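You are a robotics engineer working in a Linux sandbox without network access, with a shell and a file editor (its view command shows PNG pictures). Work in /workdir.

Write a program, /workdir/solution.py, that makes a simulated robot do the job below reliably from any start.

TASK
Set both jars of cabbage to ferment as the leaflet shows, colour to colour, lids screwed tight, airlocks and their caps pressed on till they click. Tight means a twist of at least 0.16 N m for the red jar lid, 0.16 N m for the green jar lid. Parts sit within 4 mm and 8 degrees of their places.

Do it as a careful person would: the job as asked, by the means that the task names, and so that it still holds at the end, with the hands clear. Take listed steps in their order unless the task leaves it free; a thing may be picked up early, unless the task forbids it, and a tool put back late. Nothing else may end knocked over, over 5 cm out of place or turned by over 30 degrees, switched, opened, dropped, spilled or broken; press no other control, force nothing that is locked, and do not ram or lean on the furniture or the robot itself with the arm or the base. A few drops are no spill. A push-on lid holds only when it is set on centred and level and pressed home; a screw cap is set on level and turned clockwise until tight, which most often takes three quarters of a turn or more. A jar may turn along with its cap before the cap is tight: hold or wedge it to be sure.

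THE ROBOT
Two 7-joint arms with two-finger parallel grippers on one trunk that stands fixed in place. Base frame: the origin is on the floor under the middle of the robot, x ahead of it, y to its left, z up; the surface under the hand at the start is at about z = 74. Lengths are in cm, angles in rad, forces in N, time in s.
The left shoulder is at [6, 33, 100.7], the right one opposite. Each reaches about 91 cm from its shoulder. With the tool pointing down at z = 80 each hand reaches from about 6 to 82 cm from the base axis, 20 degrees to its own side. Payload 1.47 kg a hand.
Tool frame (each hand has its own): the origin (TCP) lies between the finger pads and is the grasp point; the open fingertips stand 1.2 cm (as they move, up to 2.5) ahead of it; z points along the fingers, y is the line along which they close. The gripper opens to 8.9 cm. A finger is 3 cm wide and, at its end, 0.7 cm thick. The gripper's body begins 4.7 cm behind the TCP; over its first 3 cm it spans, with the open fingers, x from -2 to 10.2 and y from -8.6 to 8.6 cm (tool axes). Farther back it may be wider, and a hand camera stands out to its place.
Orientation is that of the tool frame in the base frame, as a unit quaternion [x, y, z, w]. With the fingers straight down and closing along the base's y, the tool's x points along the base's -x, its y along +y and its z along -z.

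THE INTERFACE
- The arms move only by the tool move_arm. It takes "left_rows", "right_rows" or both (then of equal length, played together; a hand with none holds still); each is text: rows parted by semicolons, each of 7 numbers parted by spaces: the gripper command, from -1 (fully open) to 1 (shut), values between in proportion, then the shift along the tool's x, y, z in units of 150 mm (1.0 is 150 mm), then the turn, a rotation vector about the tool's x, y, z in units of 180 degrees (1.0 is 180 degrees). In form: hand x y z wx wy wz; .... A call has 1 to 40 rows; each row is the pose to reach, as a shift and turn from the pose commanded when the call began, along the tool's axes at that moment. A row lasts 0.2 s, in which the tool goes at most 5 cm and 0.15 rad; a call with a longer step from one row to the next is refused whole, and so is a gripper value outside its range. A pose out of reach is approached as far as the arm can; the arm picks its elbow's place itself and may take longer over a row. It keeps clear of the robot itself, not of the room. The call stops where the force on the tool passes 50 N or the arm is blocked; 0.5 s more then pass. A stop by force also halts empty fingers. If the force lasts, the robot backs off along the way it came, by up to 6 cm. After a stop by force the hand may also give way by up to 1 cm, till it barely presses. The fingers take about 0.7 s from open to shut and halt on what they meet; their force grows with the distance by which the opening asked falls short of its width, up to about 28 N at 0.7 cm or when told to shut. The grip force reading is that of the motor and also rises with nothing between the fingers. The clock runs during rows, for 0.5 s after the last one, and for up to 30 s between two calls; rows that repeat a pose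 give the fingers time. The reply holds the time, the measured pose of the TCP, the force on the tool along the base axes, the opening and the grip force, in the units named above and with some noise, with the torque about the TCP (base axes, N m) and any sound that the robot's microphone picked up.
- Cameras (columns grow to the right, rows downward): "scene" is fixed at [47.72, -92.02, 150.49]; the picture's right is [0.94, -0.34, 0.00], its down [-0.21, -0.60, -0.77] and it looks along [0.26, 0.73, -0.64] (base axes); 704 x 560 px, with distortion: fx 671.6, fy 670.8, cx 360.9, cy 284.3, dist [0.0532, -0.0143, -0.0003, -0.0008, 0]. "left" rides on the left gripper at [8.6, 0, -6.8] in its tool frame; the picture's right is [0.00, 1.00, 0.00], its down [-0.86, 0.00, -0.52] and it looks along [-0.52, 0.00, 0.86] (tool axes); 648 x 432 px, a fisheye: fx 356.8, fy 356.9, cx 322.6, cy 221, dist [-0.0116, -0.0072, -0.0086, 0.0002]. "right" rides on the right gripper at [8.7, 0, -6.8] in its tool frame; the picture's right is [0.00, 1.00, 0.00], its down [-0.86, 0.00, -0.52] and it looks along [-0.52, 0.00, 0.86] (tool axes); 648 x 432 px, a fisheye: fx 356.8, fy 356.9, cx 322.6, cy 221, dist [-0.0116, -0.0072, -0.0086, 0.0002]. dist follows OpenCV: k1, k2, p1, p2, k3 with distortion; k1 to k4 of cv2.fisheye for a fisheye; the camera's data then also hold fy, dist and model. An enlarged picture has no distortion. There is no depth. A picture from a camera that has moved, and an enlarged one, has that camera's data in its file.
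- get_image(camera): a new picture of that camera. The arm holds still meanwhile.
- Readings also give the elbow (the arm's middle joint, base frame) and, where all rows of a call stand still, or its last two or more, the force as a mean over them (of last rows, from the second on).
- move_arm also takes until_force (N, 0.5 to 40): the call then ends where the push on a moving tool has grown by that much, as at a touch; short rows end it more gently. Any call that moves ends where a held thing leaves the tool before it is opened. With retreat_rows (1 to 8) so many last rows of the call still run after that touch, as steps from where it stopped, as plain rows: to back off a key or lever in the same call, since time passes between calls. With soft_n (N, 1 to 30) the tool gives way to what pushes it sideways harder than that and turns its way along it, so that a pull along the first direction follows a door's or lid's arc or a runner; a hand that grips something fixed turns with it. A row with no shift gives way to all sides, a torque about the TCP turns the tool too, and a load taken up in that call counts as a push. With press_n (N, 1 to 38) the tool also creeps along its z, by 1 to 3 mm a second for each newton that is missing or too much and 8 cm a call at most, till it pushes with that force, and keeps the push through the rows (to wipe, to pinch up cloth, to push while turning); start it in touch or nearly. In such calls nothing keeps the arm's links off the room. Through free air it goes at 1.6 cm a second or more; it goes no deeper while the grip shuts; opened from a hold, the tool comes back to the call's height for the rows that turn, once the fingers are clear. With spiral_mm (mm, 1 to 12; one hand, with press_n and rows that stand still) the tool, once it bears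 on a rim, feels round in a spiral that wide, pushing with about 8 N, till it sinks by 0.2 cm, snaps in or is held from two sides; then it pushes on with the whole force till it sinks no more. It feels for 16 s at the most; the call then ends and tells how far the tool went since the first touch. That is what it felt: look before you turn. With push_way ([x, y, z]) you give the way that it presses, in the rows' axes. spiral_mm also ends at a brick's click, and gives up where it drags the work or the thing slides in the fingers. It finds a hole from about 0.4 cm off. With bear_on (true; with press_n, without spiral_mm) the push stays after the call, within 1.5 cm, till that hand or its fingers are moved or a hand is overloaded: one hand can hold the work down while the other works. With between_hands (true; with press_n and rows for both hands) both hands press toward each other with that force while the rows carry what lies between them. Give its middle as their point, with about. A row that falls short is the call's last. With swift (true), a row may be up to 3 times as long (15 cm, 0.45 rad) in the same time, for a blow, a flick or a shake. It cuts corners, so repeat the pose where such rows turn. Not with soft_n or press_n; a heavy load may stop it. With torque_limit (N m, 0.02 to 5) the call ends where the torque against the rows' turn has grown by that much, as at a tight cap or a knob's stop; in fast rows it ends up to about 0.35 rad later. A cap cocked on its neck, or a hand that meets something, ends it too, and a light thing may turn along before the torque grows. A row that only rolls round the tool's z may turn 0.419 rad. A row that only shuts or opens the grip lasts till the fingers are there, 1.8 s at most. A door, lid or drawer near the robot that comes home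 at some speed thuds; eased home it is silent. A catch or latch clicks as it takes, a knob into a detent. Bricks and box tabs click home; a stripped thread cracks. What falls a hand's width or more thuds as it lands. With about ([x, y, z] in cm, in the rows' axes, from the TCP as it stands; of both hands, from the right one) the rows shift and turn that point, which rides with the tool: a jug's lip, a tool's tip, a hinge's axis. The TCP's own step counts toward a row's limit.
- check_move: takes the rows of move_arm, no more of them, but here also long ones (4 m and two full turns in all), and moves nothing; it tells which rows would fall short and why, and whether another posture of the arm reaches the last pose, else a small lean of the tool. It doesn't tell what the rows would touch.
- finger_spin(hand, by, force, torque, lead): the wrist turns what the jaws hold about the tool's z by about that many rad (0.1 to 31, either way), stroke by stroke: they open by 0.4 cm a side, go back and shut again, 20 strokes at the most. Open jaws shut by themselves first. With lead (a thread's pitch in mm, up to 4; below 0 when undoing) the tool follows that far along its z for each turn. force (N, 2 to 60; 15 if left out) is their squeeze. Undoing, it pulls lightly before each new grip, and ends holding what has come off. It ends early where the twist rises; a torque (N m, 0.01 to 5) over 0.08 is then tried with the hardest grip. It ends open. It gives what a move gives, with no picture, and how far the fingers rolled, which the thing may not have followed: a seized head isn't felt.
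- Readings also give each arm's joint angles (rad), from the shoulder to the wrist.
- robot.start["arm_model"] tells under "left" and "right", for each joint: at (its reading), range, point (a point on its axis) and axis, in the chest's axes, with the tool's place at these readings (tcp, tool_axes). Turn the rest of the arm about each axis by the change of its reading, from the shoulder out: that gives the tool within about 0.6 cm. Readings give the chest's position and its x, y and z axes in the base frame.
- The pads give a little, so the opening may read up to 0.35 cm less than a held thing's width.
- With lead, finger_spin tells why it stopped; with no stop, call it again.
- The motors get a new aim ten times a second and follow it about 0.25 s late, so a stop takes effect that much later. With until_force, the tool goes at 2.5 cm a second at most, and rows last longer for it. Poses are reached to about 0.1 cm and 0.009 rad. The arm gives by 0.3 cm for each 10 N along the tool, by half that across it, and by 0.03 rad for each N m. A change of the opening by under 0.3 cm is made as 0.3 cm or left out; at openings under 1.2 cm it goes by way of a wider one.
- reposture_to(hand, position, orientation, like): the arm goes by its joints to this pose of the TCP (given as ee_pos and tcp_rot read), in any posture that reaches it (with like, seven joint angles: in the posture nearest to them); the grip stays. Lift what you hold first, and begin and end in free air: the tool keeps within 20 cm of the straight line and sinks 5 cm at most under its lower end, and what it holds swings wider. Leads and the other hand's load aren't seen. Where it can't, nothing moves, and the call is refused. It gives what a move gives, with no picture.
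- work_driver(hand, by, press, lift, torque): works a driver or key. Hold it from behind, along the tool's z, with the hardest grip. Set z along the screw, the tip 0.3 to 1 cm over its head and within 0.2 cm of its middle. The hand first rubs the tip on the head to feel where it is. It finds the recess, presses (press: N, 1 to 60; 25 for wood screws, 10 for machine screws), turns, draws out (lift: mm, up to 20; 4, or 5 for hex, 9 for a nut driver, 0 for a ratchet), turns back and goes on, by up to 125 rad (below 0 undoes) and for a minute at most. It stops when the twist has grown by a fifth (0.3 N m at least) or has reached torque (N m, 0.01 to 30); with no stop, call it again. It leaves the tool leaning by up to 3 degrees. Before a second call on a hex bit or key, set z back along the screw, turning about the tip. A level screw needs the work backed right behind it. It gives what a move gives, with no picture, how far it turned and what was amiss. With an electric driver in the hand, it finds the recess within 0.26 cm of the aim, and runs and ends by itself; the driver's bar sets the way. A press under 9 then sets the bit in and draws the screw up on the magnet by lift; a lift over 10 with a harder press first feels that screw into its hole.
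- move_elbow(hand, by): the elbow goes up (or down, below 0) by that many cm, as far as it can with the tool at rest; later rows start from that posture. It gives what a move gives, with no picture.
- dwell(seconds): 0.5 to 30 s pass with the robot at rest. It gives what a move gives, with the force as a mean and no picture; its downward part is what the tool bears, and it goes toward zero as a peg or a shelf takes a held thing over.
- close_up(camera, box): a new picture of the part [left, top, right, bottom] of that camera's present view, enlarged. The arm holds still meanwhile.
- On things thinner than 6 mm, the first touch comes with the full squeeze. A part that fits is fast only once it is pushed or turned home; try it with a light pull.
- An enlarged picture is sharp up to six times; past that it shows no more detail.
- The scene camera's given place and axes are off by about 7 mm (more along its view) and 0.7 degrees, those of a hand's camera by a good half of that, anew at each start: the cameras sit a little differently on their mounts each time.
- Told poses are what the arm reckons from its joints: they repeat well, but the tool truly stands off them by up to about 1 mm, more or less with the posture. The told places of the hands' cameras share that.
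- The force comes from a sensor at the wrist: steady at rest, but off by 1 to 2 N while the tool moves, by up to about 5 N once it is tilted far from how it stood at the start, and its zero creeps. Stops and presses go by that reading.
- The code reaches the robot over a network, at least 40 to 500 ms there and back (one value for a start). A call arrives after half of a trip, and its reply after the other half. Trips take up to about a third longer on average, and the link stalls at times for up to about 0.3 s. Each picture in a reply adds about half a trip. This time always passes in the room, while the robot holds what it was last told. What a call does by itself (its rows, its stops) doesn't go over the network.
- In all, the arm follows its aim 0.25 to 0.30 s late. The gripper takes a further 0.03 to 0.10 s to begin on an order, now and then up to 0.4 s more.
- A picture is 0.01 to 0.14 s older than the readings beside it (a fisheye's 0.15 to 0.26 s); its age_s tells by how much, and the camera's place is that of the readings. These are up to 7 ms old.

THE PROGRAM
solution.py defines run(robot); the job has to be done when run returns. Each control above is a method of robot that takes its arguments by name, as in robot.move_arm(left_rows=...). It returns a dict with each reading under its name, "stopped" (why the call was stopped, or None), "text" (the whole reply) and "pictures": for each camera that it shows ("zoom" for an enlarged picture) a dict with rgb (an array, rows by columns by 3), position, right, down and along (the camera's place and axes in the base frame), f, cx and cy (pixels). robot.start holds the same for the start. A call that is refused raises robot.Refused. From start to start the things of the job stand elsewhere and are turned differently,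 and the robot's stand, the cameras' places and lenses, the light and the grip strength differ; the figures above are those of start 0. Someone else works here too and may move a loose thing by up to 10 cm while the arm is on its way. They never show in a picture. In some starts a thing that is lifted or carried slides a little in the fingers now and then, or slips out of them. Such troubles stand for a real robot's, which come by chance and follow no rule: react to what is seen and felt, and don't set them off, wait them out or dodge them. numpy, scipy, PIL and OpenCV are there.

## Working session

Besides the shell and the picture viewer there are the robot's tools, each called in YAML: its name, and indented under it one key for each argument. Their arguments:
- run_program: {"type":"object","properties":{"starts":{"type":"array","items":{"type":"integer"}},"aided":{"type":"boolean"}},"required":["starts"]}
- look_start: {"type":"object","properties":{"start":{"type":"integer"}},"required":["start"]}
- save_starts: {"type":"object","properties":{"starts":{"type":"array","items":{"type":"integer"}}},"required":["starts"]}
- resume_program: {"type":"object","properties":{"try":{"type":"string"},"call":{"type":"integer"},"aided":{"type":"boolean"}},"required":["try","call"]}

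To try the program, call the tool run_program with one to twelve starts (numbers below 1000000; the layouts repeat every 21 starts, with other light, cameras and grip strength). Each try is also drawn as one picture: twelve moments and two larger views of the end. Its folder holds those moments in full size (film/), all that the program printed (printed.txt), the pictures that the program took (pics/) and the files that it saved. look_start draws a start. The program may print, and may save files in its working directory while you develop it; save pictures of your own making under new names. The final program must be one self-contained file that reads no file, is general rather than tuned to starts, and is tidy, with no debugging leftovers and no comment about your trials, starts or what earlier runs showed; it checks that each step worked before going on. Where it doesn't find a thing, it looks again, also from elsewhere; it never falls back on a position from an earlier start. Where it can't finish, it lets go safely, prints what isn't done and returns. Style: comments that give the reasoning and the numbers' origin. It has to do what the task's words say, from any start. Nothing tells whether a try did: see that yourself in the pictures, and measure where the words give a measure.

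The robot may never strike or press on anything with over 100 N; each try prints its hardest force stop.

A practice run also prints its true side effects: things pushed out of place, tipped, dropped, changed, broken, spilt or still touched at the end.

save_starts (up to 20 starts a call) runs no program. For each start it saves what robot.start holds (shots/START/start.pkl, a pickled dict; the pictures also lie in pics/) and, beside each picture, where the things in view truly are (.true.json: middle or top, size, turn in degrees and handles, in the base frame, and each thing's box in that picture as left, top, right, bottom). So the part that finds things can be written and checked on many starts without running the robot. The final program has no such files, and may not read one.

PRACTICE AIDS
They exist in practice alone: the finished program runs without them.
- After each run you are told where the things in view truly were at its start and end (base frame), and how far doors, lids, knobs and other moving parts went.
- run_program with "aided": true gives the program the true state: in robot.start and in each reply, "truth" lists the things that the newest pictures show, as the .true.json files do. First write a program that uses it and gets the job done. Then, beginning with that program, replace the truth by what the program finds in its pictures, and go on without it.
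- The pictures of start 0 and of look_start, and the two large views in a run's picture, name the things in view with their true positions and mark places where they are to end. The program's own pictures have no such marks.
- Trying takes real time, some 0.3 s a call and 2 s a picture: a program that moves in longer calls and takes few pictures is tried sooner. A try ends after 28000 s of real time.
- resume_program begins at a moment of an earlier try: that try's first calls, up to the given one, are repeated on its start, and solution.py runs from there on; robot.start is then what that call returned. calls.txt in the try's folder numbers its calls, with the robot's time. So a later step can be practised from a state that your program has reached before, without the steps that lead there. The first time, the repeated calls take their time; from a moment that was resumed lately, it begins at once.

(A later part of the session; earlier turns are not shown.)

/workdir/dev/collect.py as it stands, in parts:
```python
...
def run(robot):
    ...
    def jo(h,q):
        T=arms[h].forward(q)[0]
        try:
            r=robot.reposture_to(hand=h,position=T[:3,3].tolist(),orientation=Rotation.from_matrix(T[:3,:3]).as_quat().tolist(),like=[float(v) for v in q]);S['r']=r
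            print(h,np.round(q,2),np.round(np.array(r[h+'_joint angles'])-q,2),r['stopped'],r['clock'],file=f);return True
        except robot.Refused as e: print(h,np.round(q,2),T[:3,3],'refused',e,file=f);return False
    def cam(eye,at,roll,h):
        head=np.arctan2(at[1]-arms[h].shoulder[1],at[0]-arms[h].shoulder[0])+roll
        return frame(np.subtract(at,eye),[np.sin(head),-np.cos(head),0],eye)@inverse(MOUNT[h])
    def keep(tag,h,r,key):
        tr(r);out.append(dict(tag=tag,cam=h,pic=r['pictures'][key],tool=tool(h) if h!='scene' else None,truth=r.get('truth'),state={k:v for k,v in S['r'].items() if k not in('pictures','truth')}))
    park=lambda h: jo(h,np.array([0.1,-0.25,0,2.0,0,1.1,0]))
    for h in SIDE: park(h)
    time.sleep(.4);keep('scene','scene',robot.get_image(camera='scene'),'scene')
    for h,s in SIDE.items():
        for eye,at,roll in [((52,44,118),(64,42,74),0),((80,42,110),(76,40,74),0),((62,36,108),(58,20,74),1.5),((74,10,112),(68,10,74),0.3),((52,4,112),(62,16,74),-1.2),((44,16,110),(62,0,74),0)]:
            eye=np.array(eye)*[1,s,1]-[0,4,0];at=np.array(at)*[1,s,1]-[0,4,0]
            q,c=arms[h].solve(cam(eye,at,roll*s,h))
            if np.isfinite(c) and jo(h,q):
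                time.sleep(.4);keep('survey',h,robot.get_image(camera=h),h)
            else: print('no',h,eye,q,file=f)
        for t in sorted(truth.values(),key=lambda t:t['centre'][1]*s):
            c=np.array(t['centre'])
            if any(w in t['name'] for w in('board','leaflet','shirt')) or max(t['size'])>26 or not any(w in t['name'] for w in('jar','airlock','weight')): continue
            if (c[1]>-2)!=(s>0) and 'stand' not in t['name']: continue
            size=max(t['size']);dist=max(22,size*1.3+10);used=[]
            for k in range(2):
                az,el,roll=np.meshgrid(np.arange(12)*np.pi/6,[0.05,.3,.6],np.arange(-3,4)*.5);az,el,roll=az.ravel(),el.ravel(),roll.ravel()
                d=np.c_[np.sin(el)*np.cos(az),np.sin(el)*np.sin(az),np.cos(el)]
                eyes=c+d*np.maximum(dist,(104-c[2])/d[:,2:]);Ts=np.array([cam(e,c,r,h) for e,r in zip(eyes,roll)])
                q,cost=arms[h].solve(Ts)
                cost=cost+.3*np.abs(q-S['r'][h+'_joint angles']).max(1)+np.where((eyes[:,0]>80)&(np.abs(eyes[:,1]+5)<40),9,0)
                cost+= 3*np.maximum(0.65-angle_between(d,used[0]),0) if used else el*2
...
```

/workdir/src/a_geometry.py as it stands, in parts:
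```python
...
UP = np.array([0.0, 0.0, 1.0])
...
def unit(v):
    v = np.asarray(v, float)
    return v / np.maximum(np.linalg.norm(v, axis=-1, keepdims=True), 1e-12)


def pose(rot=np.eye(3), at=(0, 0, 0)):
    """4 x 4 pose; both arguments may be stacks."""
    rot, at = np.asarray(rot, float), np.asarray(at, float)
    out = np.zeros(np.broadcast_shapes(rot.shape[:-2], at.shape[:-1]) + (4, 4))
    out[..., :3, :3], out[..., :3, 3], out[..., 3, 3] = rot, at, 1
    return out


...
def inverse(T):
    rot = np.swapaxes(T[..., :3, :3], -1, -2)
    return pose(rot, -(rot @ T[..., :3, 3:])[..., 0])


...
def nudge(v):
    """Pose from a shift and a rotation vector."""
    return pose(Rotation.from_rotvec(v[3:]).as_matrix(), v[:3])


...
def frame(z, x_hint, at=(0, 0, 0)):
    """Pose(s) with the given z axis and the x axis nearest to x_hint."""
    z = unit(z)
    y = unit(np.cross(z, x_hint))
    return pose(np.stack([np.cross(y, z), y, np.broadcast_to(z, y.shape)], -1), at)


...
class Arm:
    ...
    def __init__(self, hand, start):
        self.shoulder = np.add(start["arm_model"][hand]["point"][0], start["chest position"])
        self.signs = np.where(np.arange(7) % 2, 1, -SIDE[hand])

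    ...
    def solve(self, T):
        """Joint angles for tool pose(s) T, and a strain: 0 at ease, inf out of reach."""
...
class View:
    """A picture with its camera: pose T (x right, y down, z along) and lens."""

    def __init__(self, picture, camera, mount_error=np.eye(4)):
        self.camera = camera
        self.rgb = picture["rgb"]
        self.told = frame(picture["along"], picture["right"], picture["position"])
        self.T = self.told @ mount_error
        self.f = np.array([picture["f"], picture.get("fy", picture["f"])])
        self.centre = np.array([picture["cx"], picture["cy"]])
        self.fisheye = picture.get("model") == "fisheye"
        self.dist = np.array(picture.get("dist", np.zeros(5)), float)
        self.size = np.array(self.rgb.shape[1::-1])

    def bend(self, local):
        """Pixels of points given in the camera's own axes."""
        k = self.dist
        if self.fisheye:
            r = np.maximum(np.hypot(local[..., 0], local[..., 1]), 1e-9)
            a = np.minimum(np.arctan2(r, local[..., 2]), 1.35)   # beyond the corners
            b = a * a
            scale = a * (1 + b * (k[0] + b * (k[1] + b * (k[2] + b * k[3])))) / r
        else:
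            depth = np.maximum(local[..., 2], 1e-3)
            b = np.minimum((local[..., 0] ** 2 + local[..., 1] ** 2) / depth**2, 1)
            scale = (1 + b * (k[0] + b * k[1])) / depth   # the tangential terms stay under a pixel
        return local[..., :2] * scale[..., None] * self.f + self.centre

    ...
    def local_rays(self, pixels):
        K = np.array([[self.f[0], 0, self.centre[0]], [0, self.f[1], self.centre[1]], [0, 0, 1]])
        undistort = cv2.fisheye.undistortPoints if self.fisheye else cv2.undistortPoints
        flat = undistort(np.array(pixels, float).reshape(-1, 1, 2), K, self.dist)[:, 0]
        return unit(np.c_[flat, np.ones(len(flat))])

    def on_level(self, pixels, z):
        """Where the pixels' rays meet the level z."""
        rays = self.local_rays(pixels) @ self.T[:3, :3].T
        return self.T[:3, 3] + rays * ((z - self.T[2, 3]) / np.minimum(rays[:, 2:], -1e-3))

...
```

View /tmp/a.png

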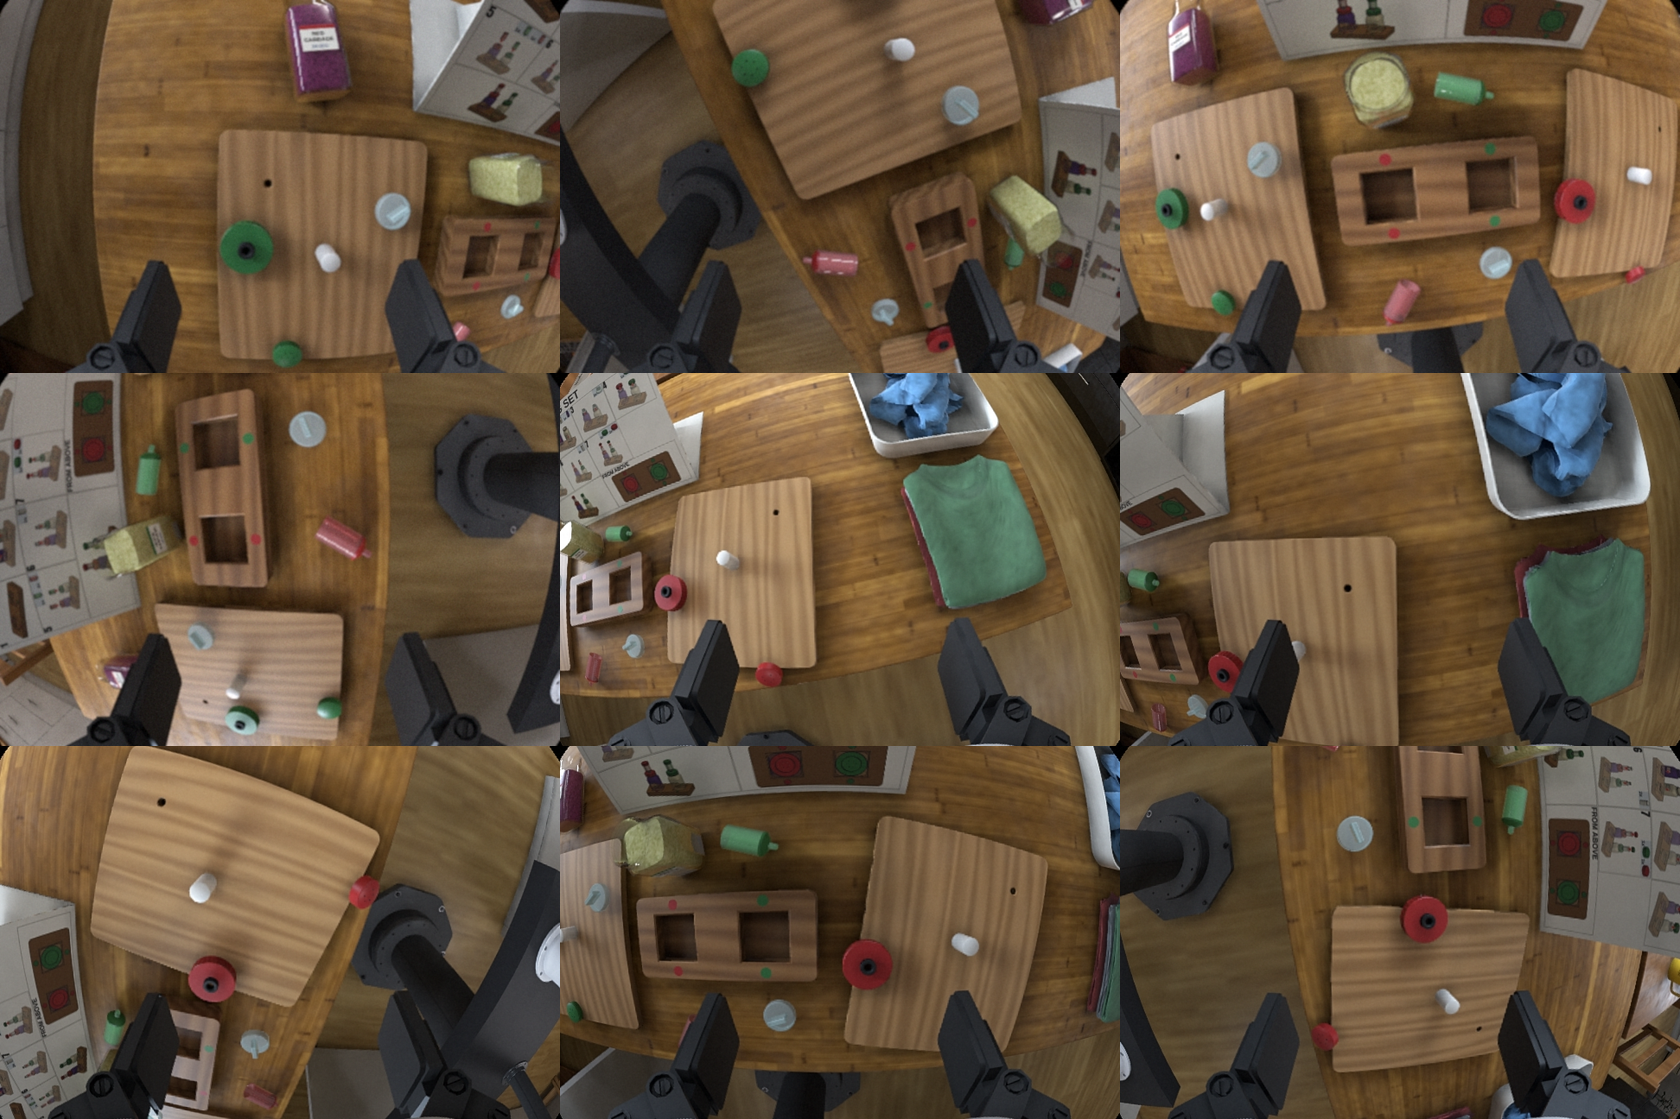

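View /tmp/b.png

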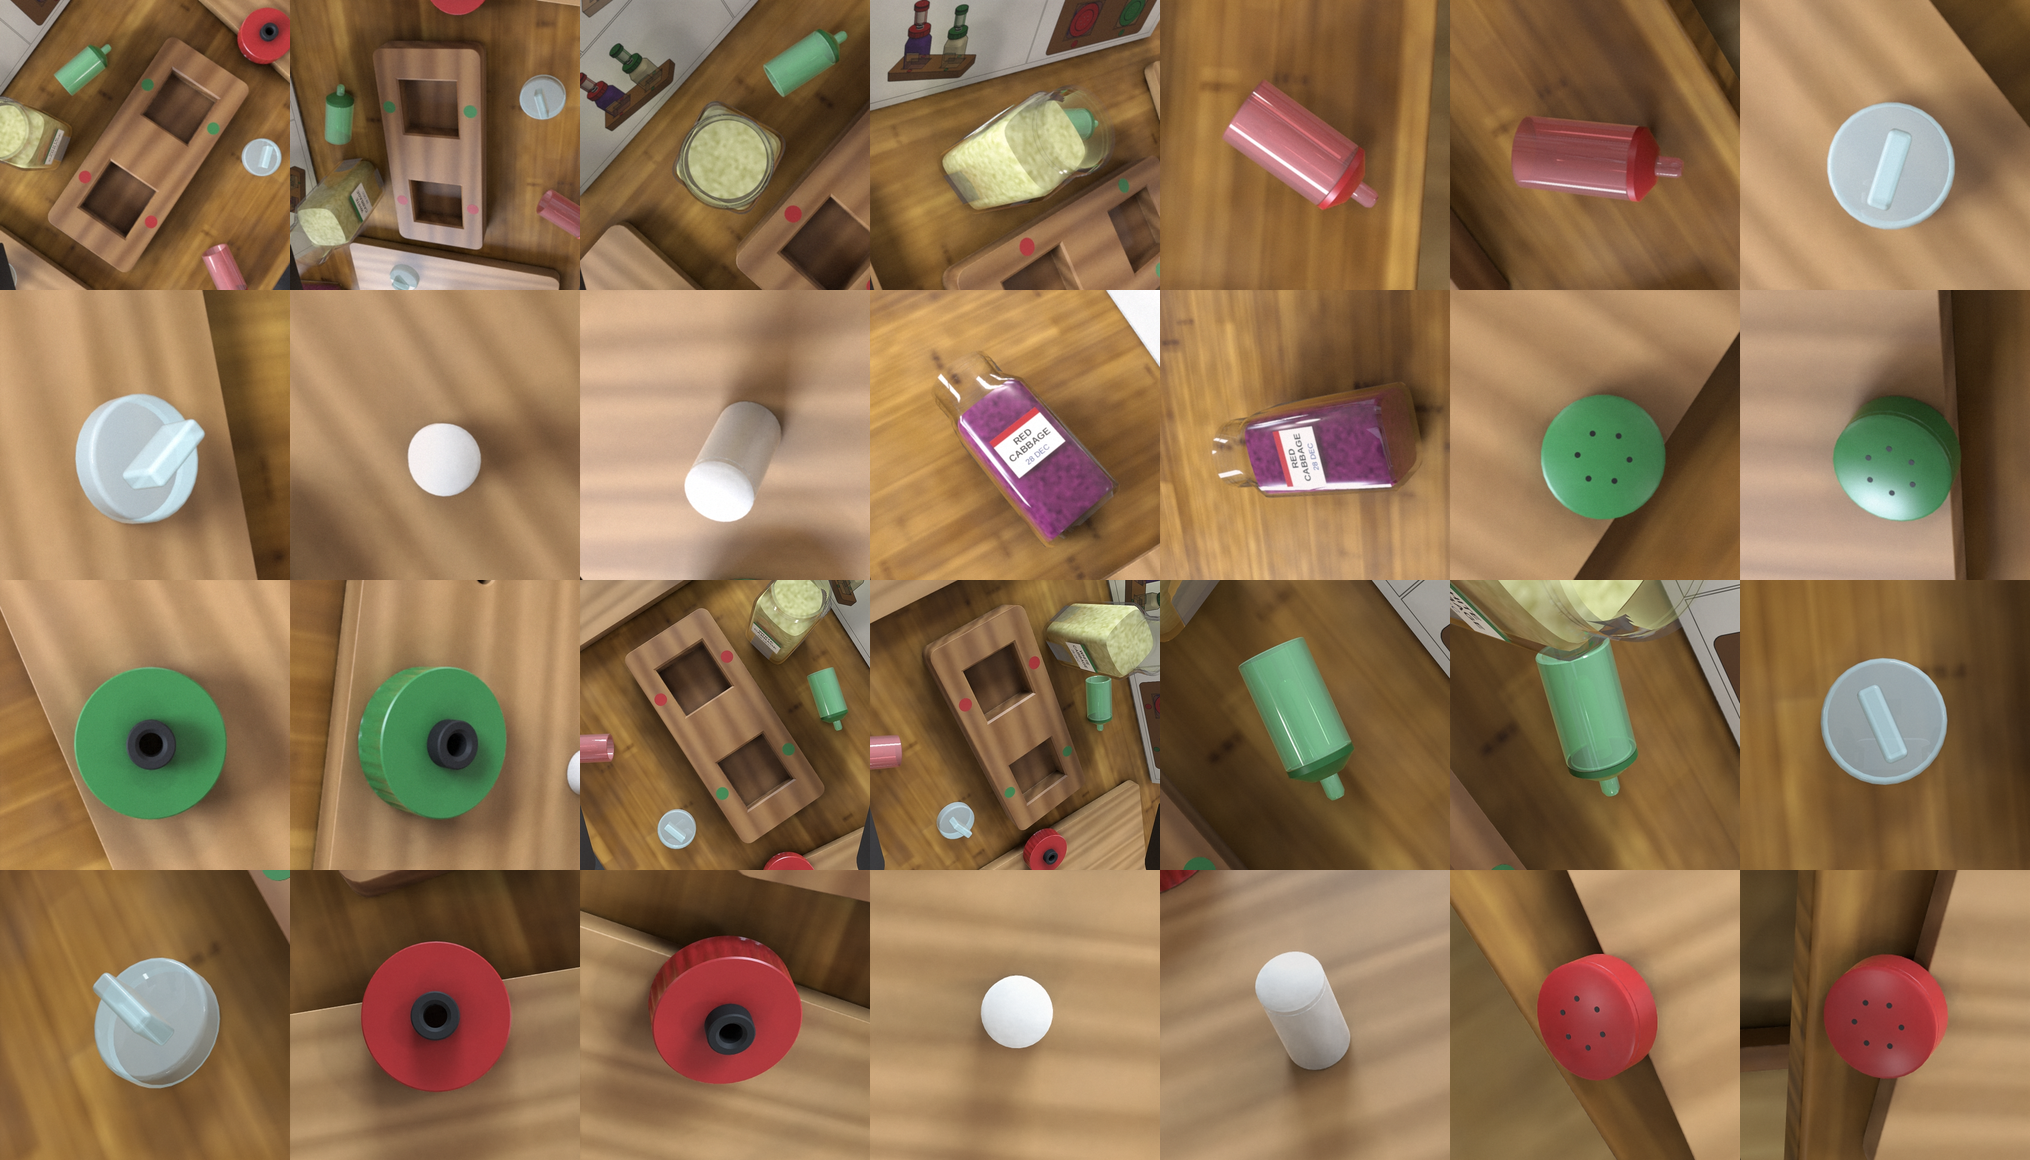

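```bash
cd /workdir; python3 - <<'E'
import re
s=open('src/a_geometry.py').read()
s=s.replace('''    def __init__(self, picture, camera, mount_error=np.eye(4)):
        self.camera = camera
        self.rgb = picture["rgb"]
        self.told = frame(picture["along"], picture["right"], picture["position"])
        self.T = self.told @ mount_error
''','''    def __init__(self, picture, camera, carrier=None, opening=None):
        self.camera, self.opening = camera, opening
        self.rgb = picture["rgb"]
        self.T = frame(picture["along"], picture["right"], picture["position"])
        self.carrier = self.T if carrier is None else carrier   # the tool that the camera rides on
        self.mount = inverse(self.carrier) @ self.T
''')
s=s.replace('''    def bend(self, local):''','''    def correct(self, error):
        """Take the camera's mounting error (a pose in its carrier's frame) into account."""
        self.T = self.carrier @ error @ self.mount
        return self

    def bend(self, local):''')
open('src/a_geometry.py','w').write(s)
E
cat > /tmp/t.py <<'E'
exec(open('src/a_geometry.py').read())
import json,pickle
from PIL import Image
np.set_printoptions(precision=3,suppress=True,linewidth=150)
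def lv(p):
    j=json.load(open(p+'.json'));j['rgb']=np.array(Image.open(p+'.png').convert('RGB'));return View(j,'x')
v=lv('runs/004_start11/pics/002_left');print(v.on_level([[243,197],[255,197],[320,290]],0))
v=lv('runs/004_start11/pics/005_right');print(v.on_level([[100,172],[140,280]],0))
v=lv('runs/002_start0/pics/000_scene');print(v.on_level([[83,393],[0,418]],0))

def calibrate(views):
    sift=cv2.SIFT_create(1500,contrastThreshold=0.012)
    F=[]
    for v in views:
        k,d=sift.detectAndCompute(cv2.cvtColor(v.rgb,cv2.COLOR_RGB2GRAY),None)
        p=np.array([x.pt for x in k])-0.25+OFF;F.append((v.local_rays(p),d))
    M=[]
    bf=cv2.BFMatcher()
    for i,a in enumerate(views):
        for j,b in enumerate(views[:i]):
            m=np.array([(x.queryIdx,x.trainIdx) for x,y in bf.knnMatch(F[i][1],F[j][1],2) if x.distance<.8*y.distance]).reshape(-1,2).astype(int)
            for x,y in m: M.append((i,j,*F[i][0][x],*F[j][0][y]))
    M=np.array(M);I,J=M[:,0].astype(int),M[:,1].astype(int)
    cams=['left','right','scene']
    def err(x,v):
        c=pose(at=v.mount[:3,3]);return c@nudge(x.reshape(3,6)[cams.index(v.camera)])@inverse(c)
    def miss(x):
        T=np.array([v.correct(err(x,v)).T for v in views])
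        a=(T[I,:3,:3]@M[:,2:5,None])[...,0];b=(T[J,:3,:3]@M[:,5:8,None])[...,0];d=T[J,:3,3]-T[I,:3,3]
        n=np.cross(a,b);s=np.sum(np.cross(d,b)*n,1)/np.sum(n*n,1)
        return np.sum(d*unit(n),1),T[I,2,3]+s*a[:,2]
    x=np.zeros(18);sig=np.array([.25]*3+[.004]*3+[.25]*3+[.004]*3+[.6]*3+[.008]*3)
    for gate in (2,.5,.25):
        r,z=miss(x);ok=(np.abs(r)<gate)&(z>71)&(z<102)
        def res(x):
            r=miss(x)[0][ok]/.1;g=gate/.4
            return np.r_[np.sign(r)*g*np.sqrt(np.log1p((r/g)**2))*.3,x/sig]
        x=least_squares(res,x,x_scale=sig).x
    r,z=miss(x);print(ok.sum(),np.std(r[ok]),'table',np.median(z[ok&(np.abs(z-74)<.7)]),x.reshape(3,6),sep='\n')
    return {v.camera:err(x,v) for v in views}
for OFF in (0,.5):
  for s in(0,3):
    d=pickle.load(open(f'runs/005_start{s}/data.pkl','rb'))
    V=[View(v['pic'],v['cam'],v['tool']) for v in d['views']]
    t=time.time();E=calibrate([v for v,w in zip(V,d['views']) if 'thing' not in w]);print(time.time()-t)
    print('all');E=calibrate(V)
E
python3 /tmp/t.py
```

```text
[[ 12.16   62.001   0.   ]
 [ 10.787  57.671   0.   ]
 [-39.181  48.24    0.   ]]
[[  7.196  57.479   0.   ]
 [-47.916  48.664   0.   ]]
[[16.051 59.755  0.   ]
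 [-5.72  58.015  0.   ]]
2150
0.09440704567457103
table
74.26959403542544
[[-0.699  0.037  0.688  0.007 -0.002 -0.002]
 [-0.183 -0.102  0.605  0.     0.006 -0.   ]
 [ 0.082 -0.078 -0.722 -0.003  0.003 -0.007]]
2.6337902545928955
all
4477
0.10034705995483277
table
74.03319546796712
[[-0.725 -0.105  0.999  0.005 -0.002 -0.003]
 [-0.13  -0.242  0.89  -0.001  0.004 -0.002]
 [ 0.115 -0.076 -0.644 -0.004  0.003 -0.007]]
1729
0.10000185440617658
table
73.8331531887317
[[ 0.5   -0.057  0.039  0.002  0.005  0.006]
 [ 0.494  0.076 -0.474 -0.005 -0.     0.006]
 [-0.453  0.238  0.376 -0.009 -0.007  0.001]]
2.598527431488037
all
4011
0.09204570438820757
table
73.93999697469036
[[ 0.583 -0.098 -0.103  0.001  0.006  0.007]
 [ 0.524  0.064 -0.561 -0.006 -0.     0.007]
 [-0.483  0.143  0.304 -0.009 -0.007  0.003]]
2149
0.09415641947896451
table
74.25644615644106
[[-0.687  0.021  0.713  0.008 -0.001 -0.002]
 [-0.162 -0.115  0.629  0.001  0.007  0.001]
 [ 0.081 -0.095 -0.727 -0.002  0.002 -0.007]]
2.4272537231445312
all
4502
0.09329600175248261
table
74.04378171106308
[[-0.739 -0.043  0.993  0.007 -0.001 -0.003]
 [-0.133 -0.215  0.882  0.001  0.005 -0.001]
 [ 0.12  -0.096 -0.662 -0.004  0.002 -0.007]]
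1726
0.1007422411343727
table
73.80957056872302
[[ 0.514 -0.073  0.079  0.004  0.006  0.006]
 [ 0.514  0.066 -0.443 -0.004  0.001  0.006]
 [-0.478  0.229  0.389 -0.008 -0.008  0.001]]
2.406301975250244
all
4017
0.0902611297506254
table
73.9635973498368
[[ 0.594 -0.065 -0.135  0.003  0.006  0.007]
 [ 0.534  0.109 -0.596 -0.004  0.001  0.008]
 [-0.464  0.047  0.319 -0.009 -0.008  0.003]]
```

```bash
cd /workdir
python3 - <<'E'
s=open('dev/collect.py').read()
a=s.index("        for eye,at,roll in");b=s.index("        for t in sorted")
s=s[:a]+'''        Q=[]
        for eye,at,roll in [((66,44,122),(70,47,74),0),((85,38,113),(80,42,74),0),((74,8,119),(70,6,74),0.3)]:
            eye=np.array(eye)*[1,s,1]-[0,4,0];at=np.array(at)*[1,s,1]-[0,4,0]
            q,c=arms[h].solve(cam(eye,at,roll*s,h));assert np.isfinite(c);Q.append(q)
        q,c=arms[h].solve(frame(-UP,[1,0,0],[61,22*s-4,103]));assert np.isfinite(c)
        for r in(-2.1,0,2.1): Q.append(np.r_[q[:6],r])
        for q in Q:
            if jo(h,q):
                time.sleep(.4);keep('survey',h,robot.get_image(camera=h),h)
'''+s[b:]
s=s.replace("if (c[1]>-2)!=(s>0) and 'stand' not in t['name']: continue","if (c[1]>-2)!=(s>0): continue")
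open('dev/collect.py','w').write(s)
E
cat src/a_geometry.py dev/collect.py > solution.py; df -h /workdir | tail -1
```

```text
/dev/vda        252G  1.7G   80G   3% /
```

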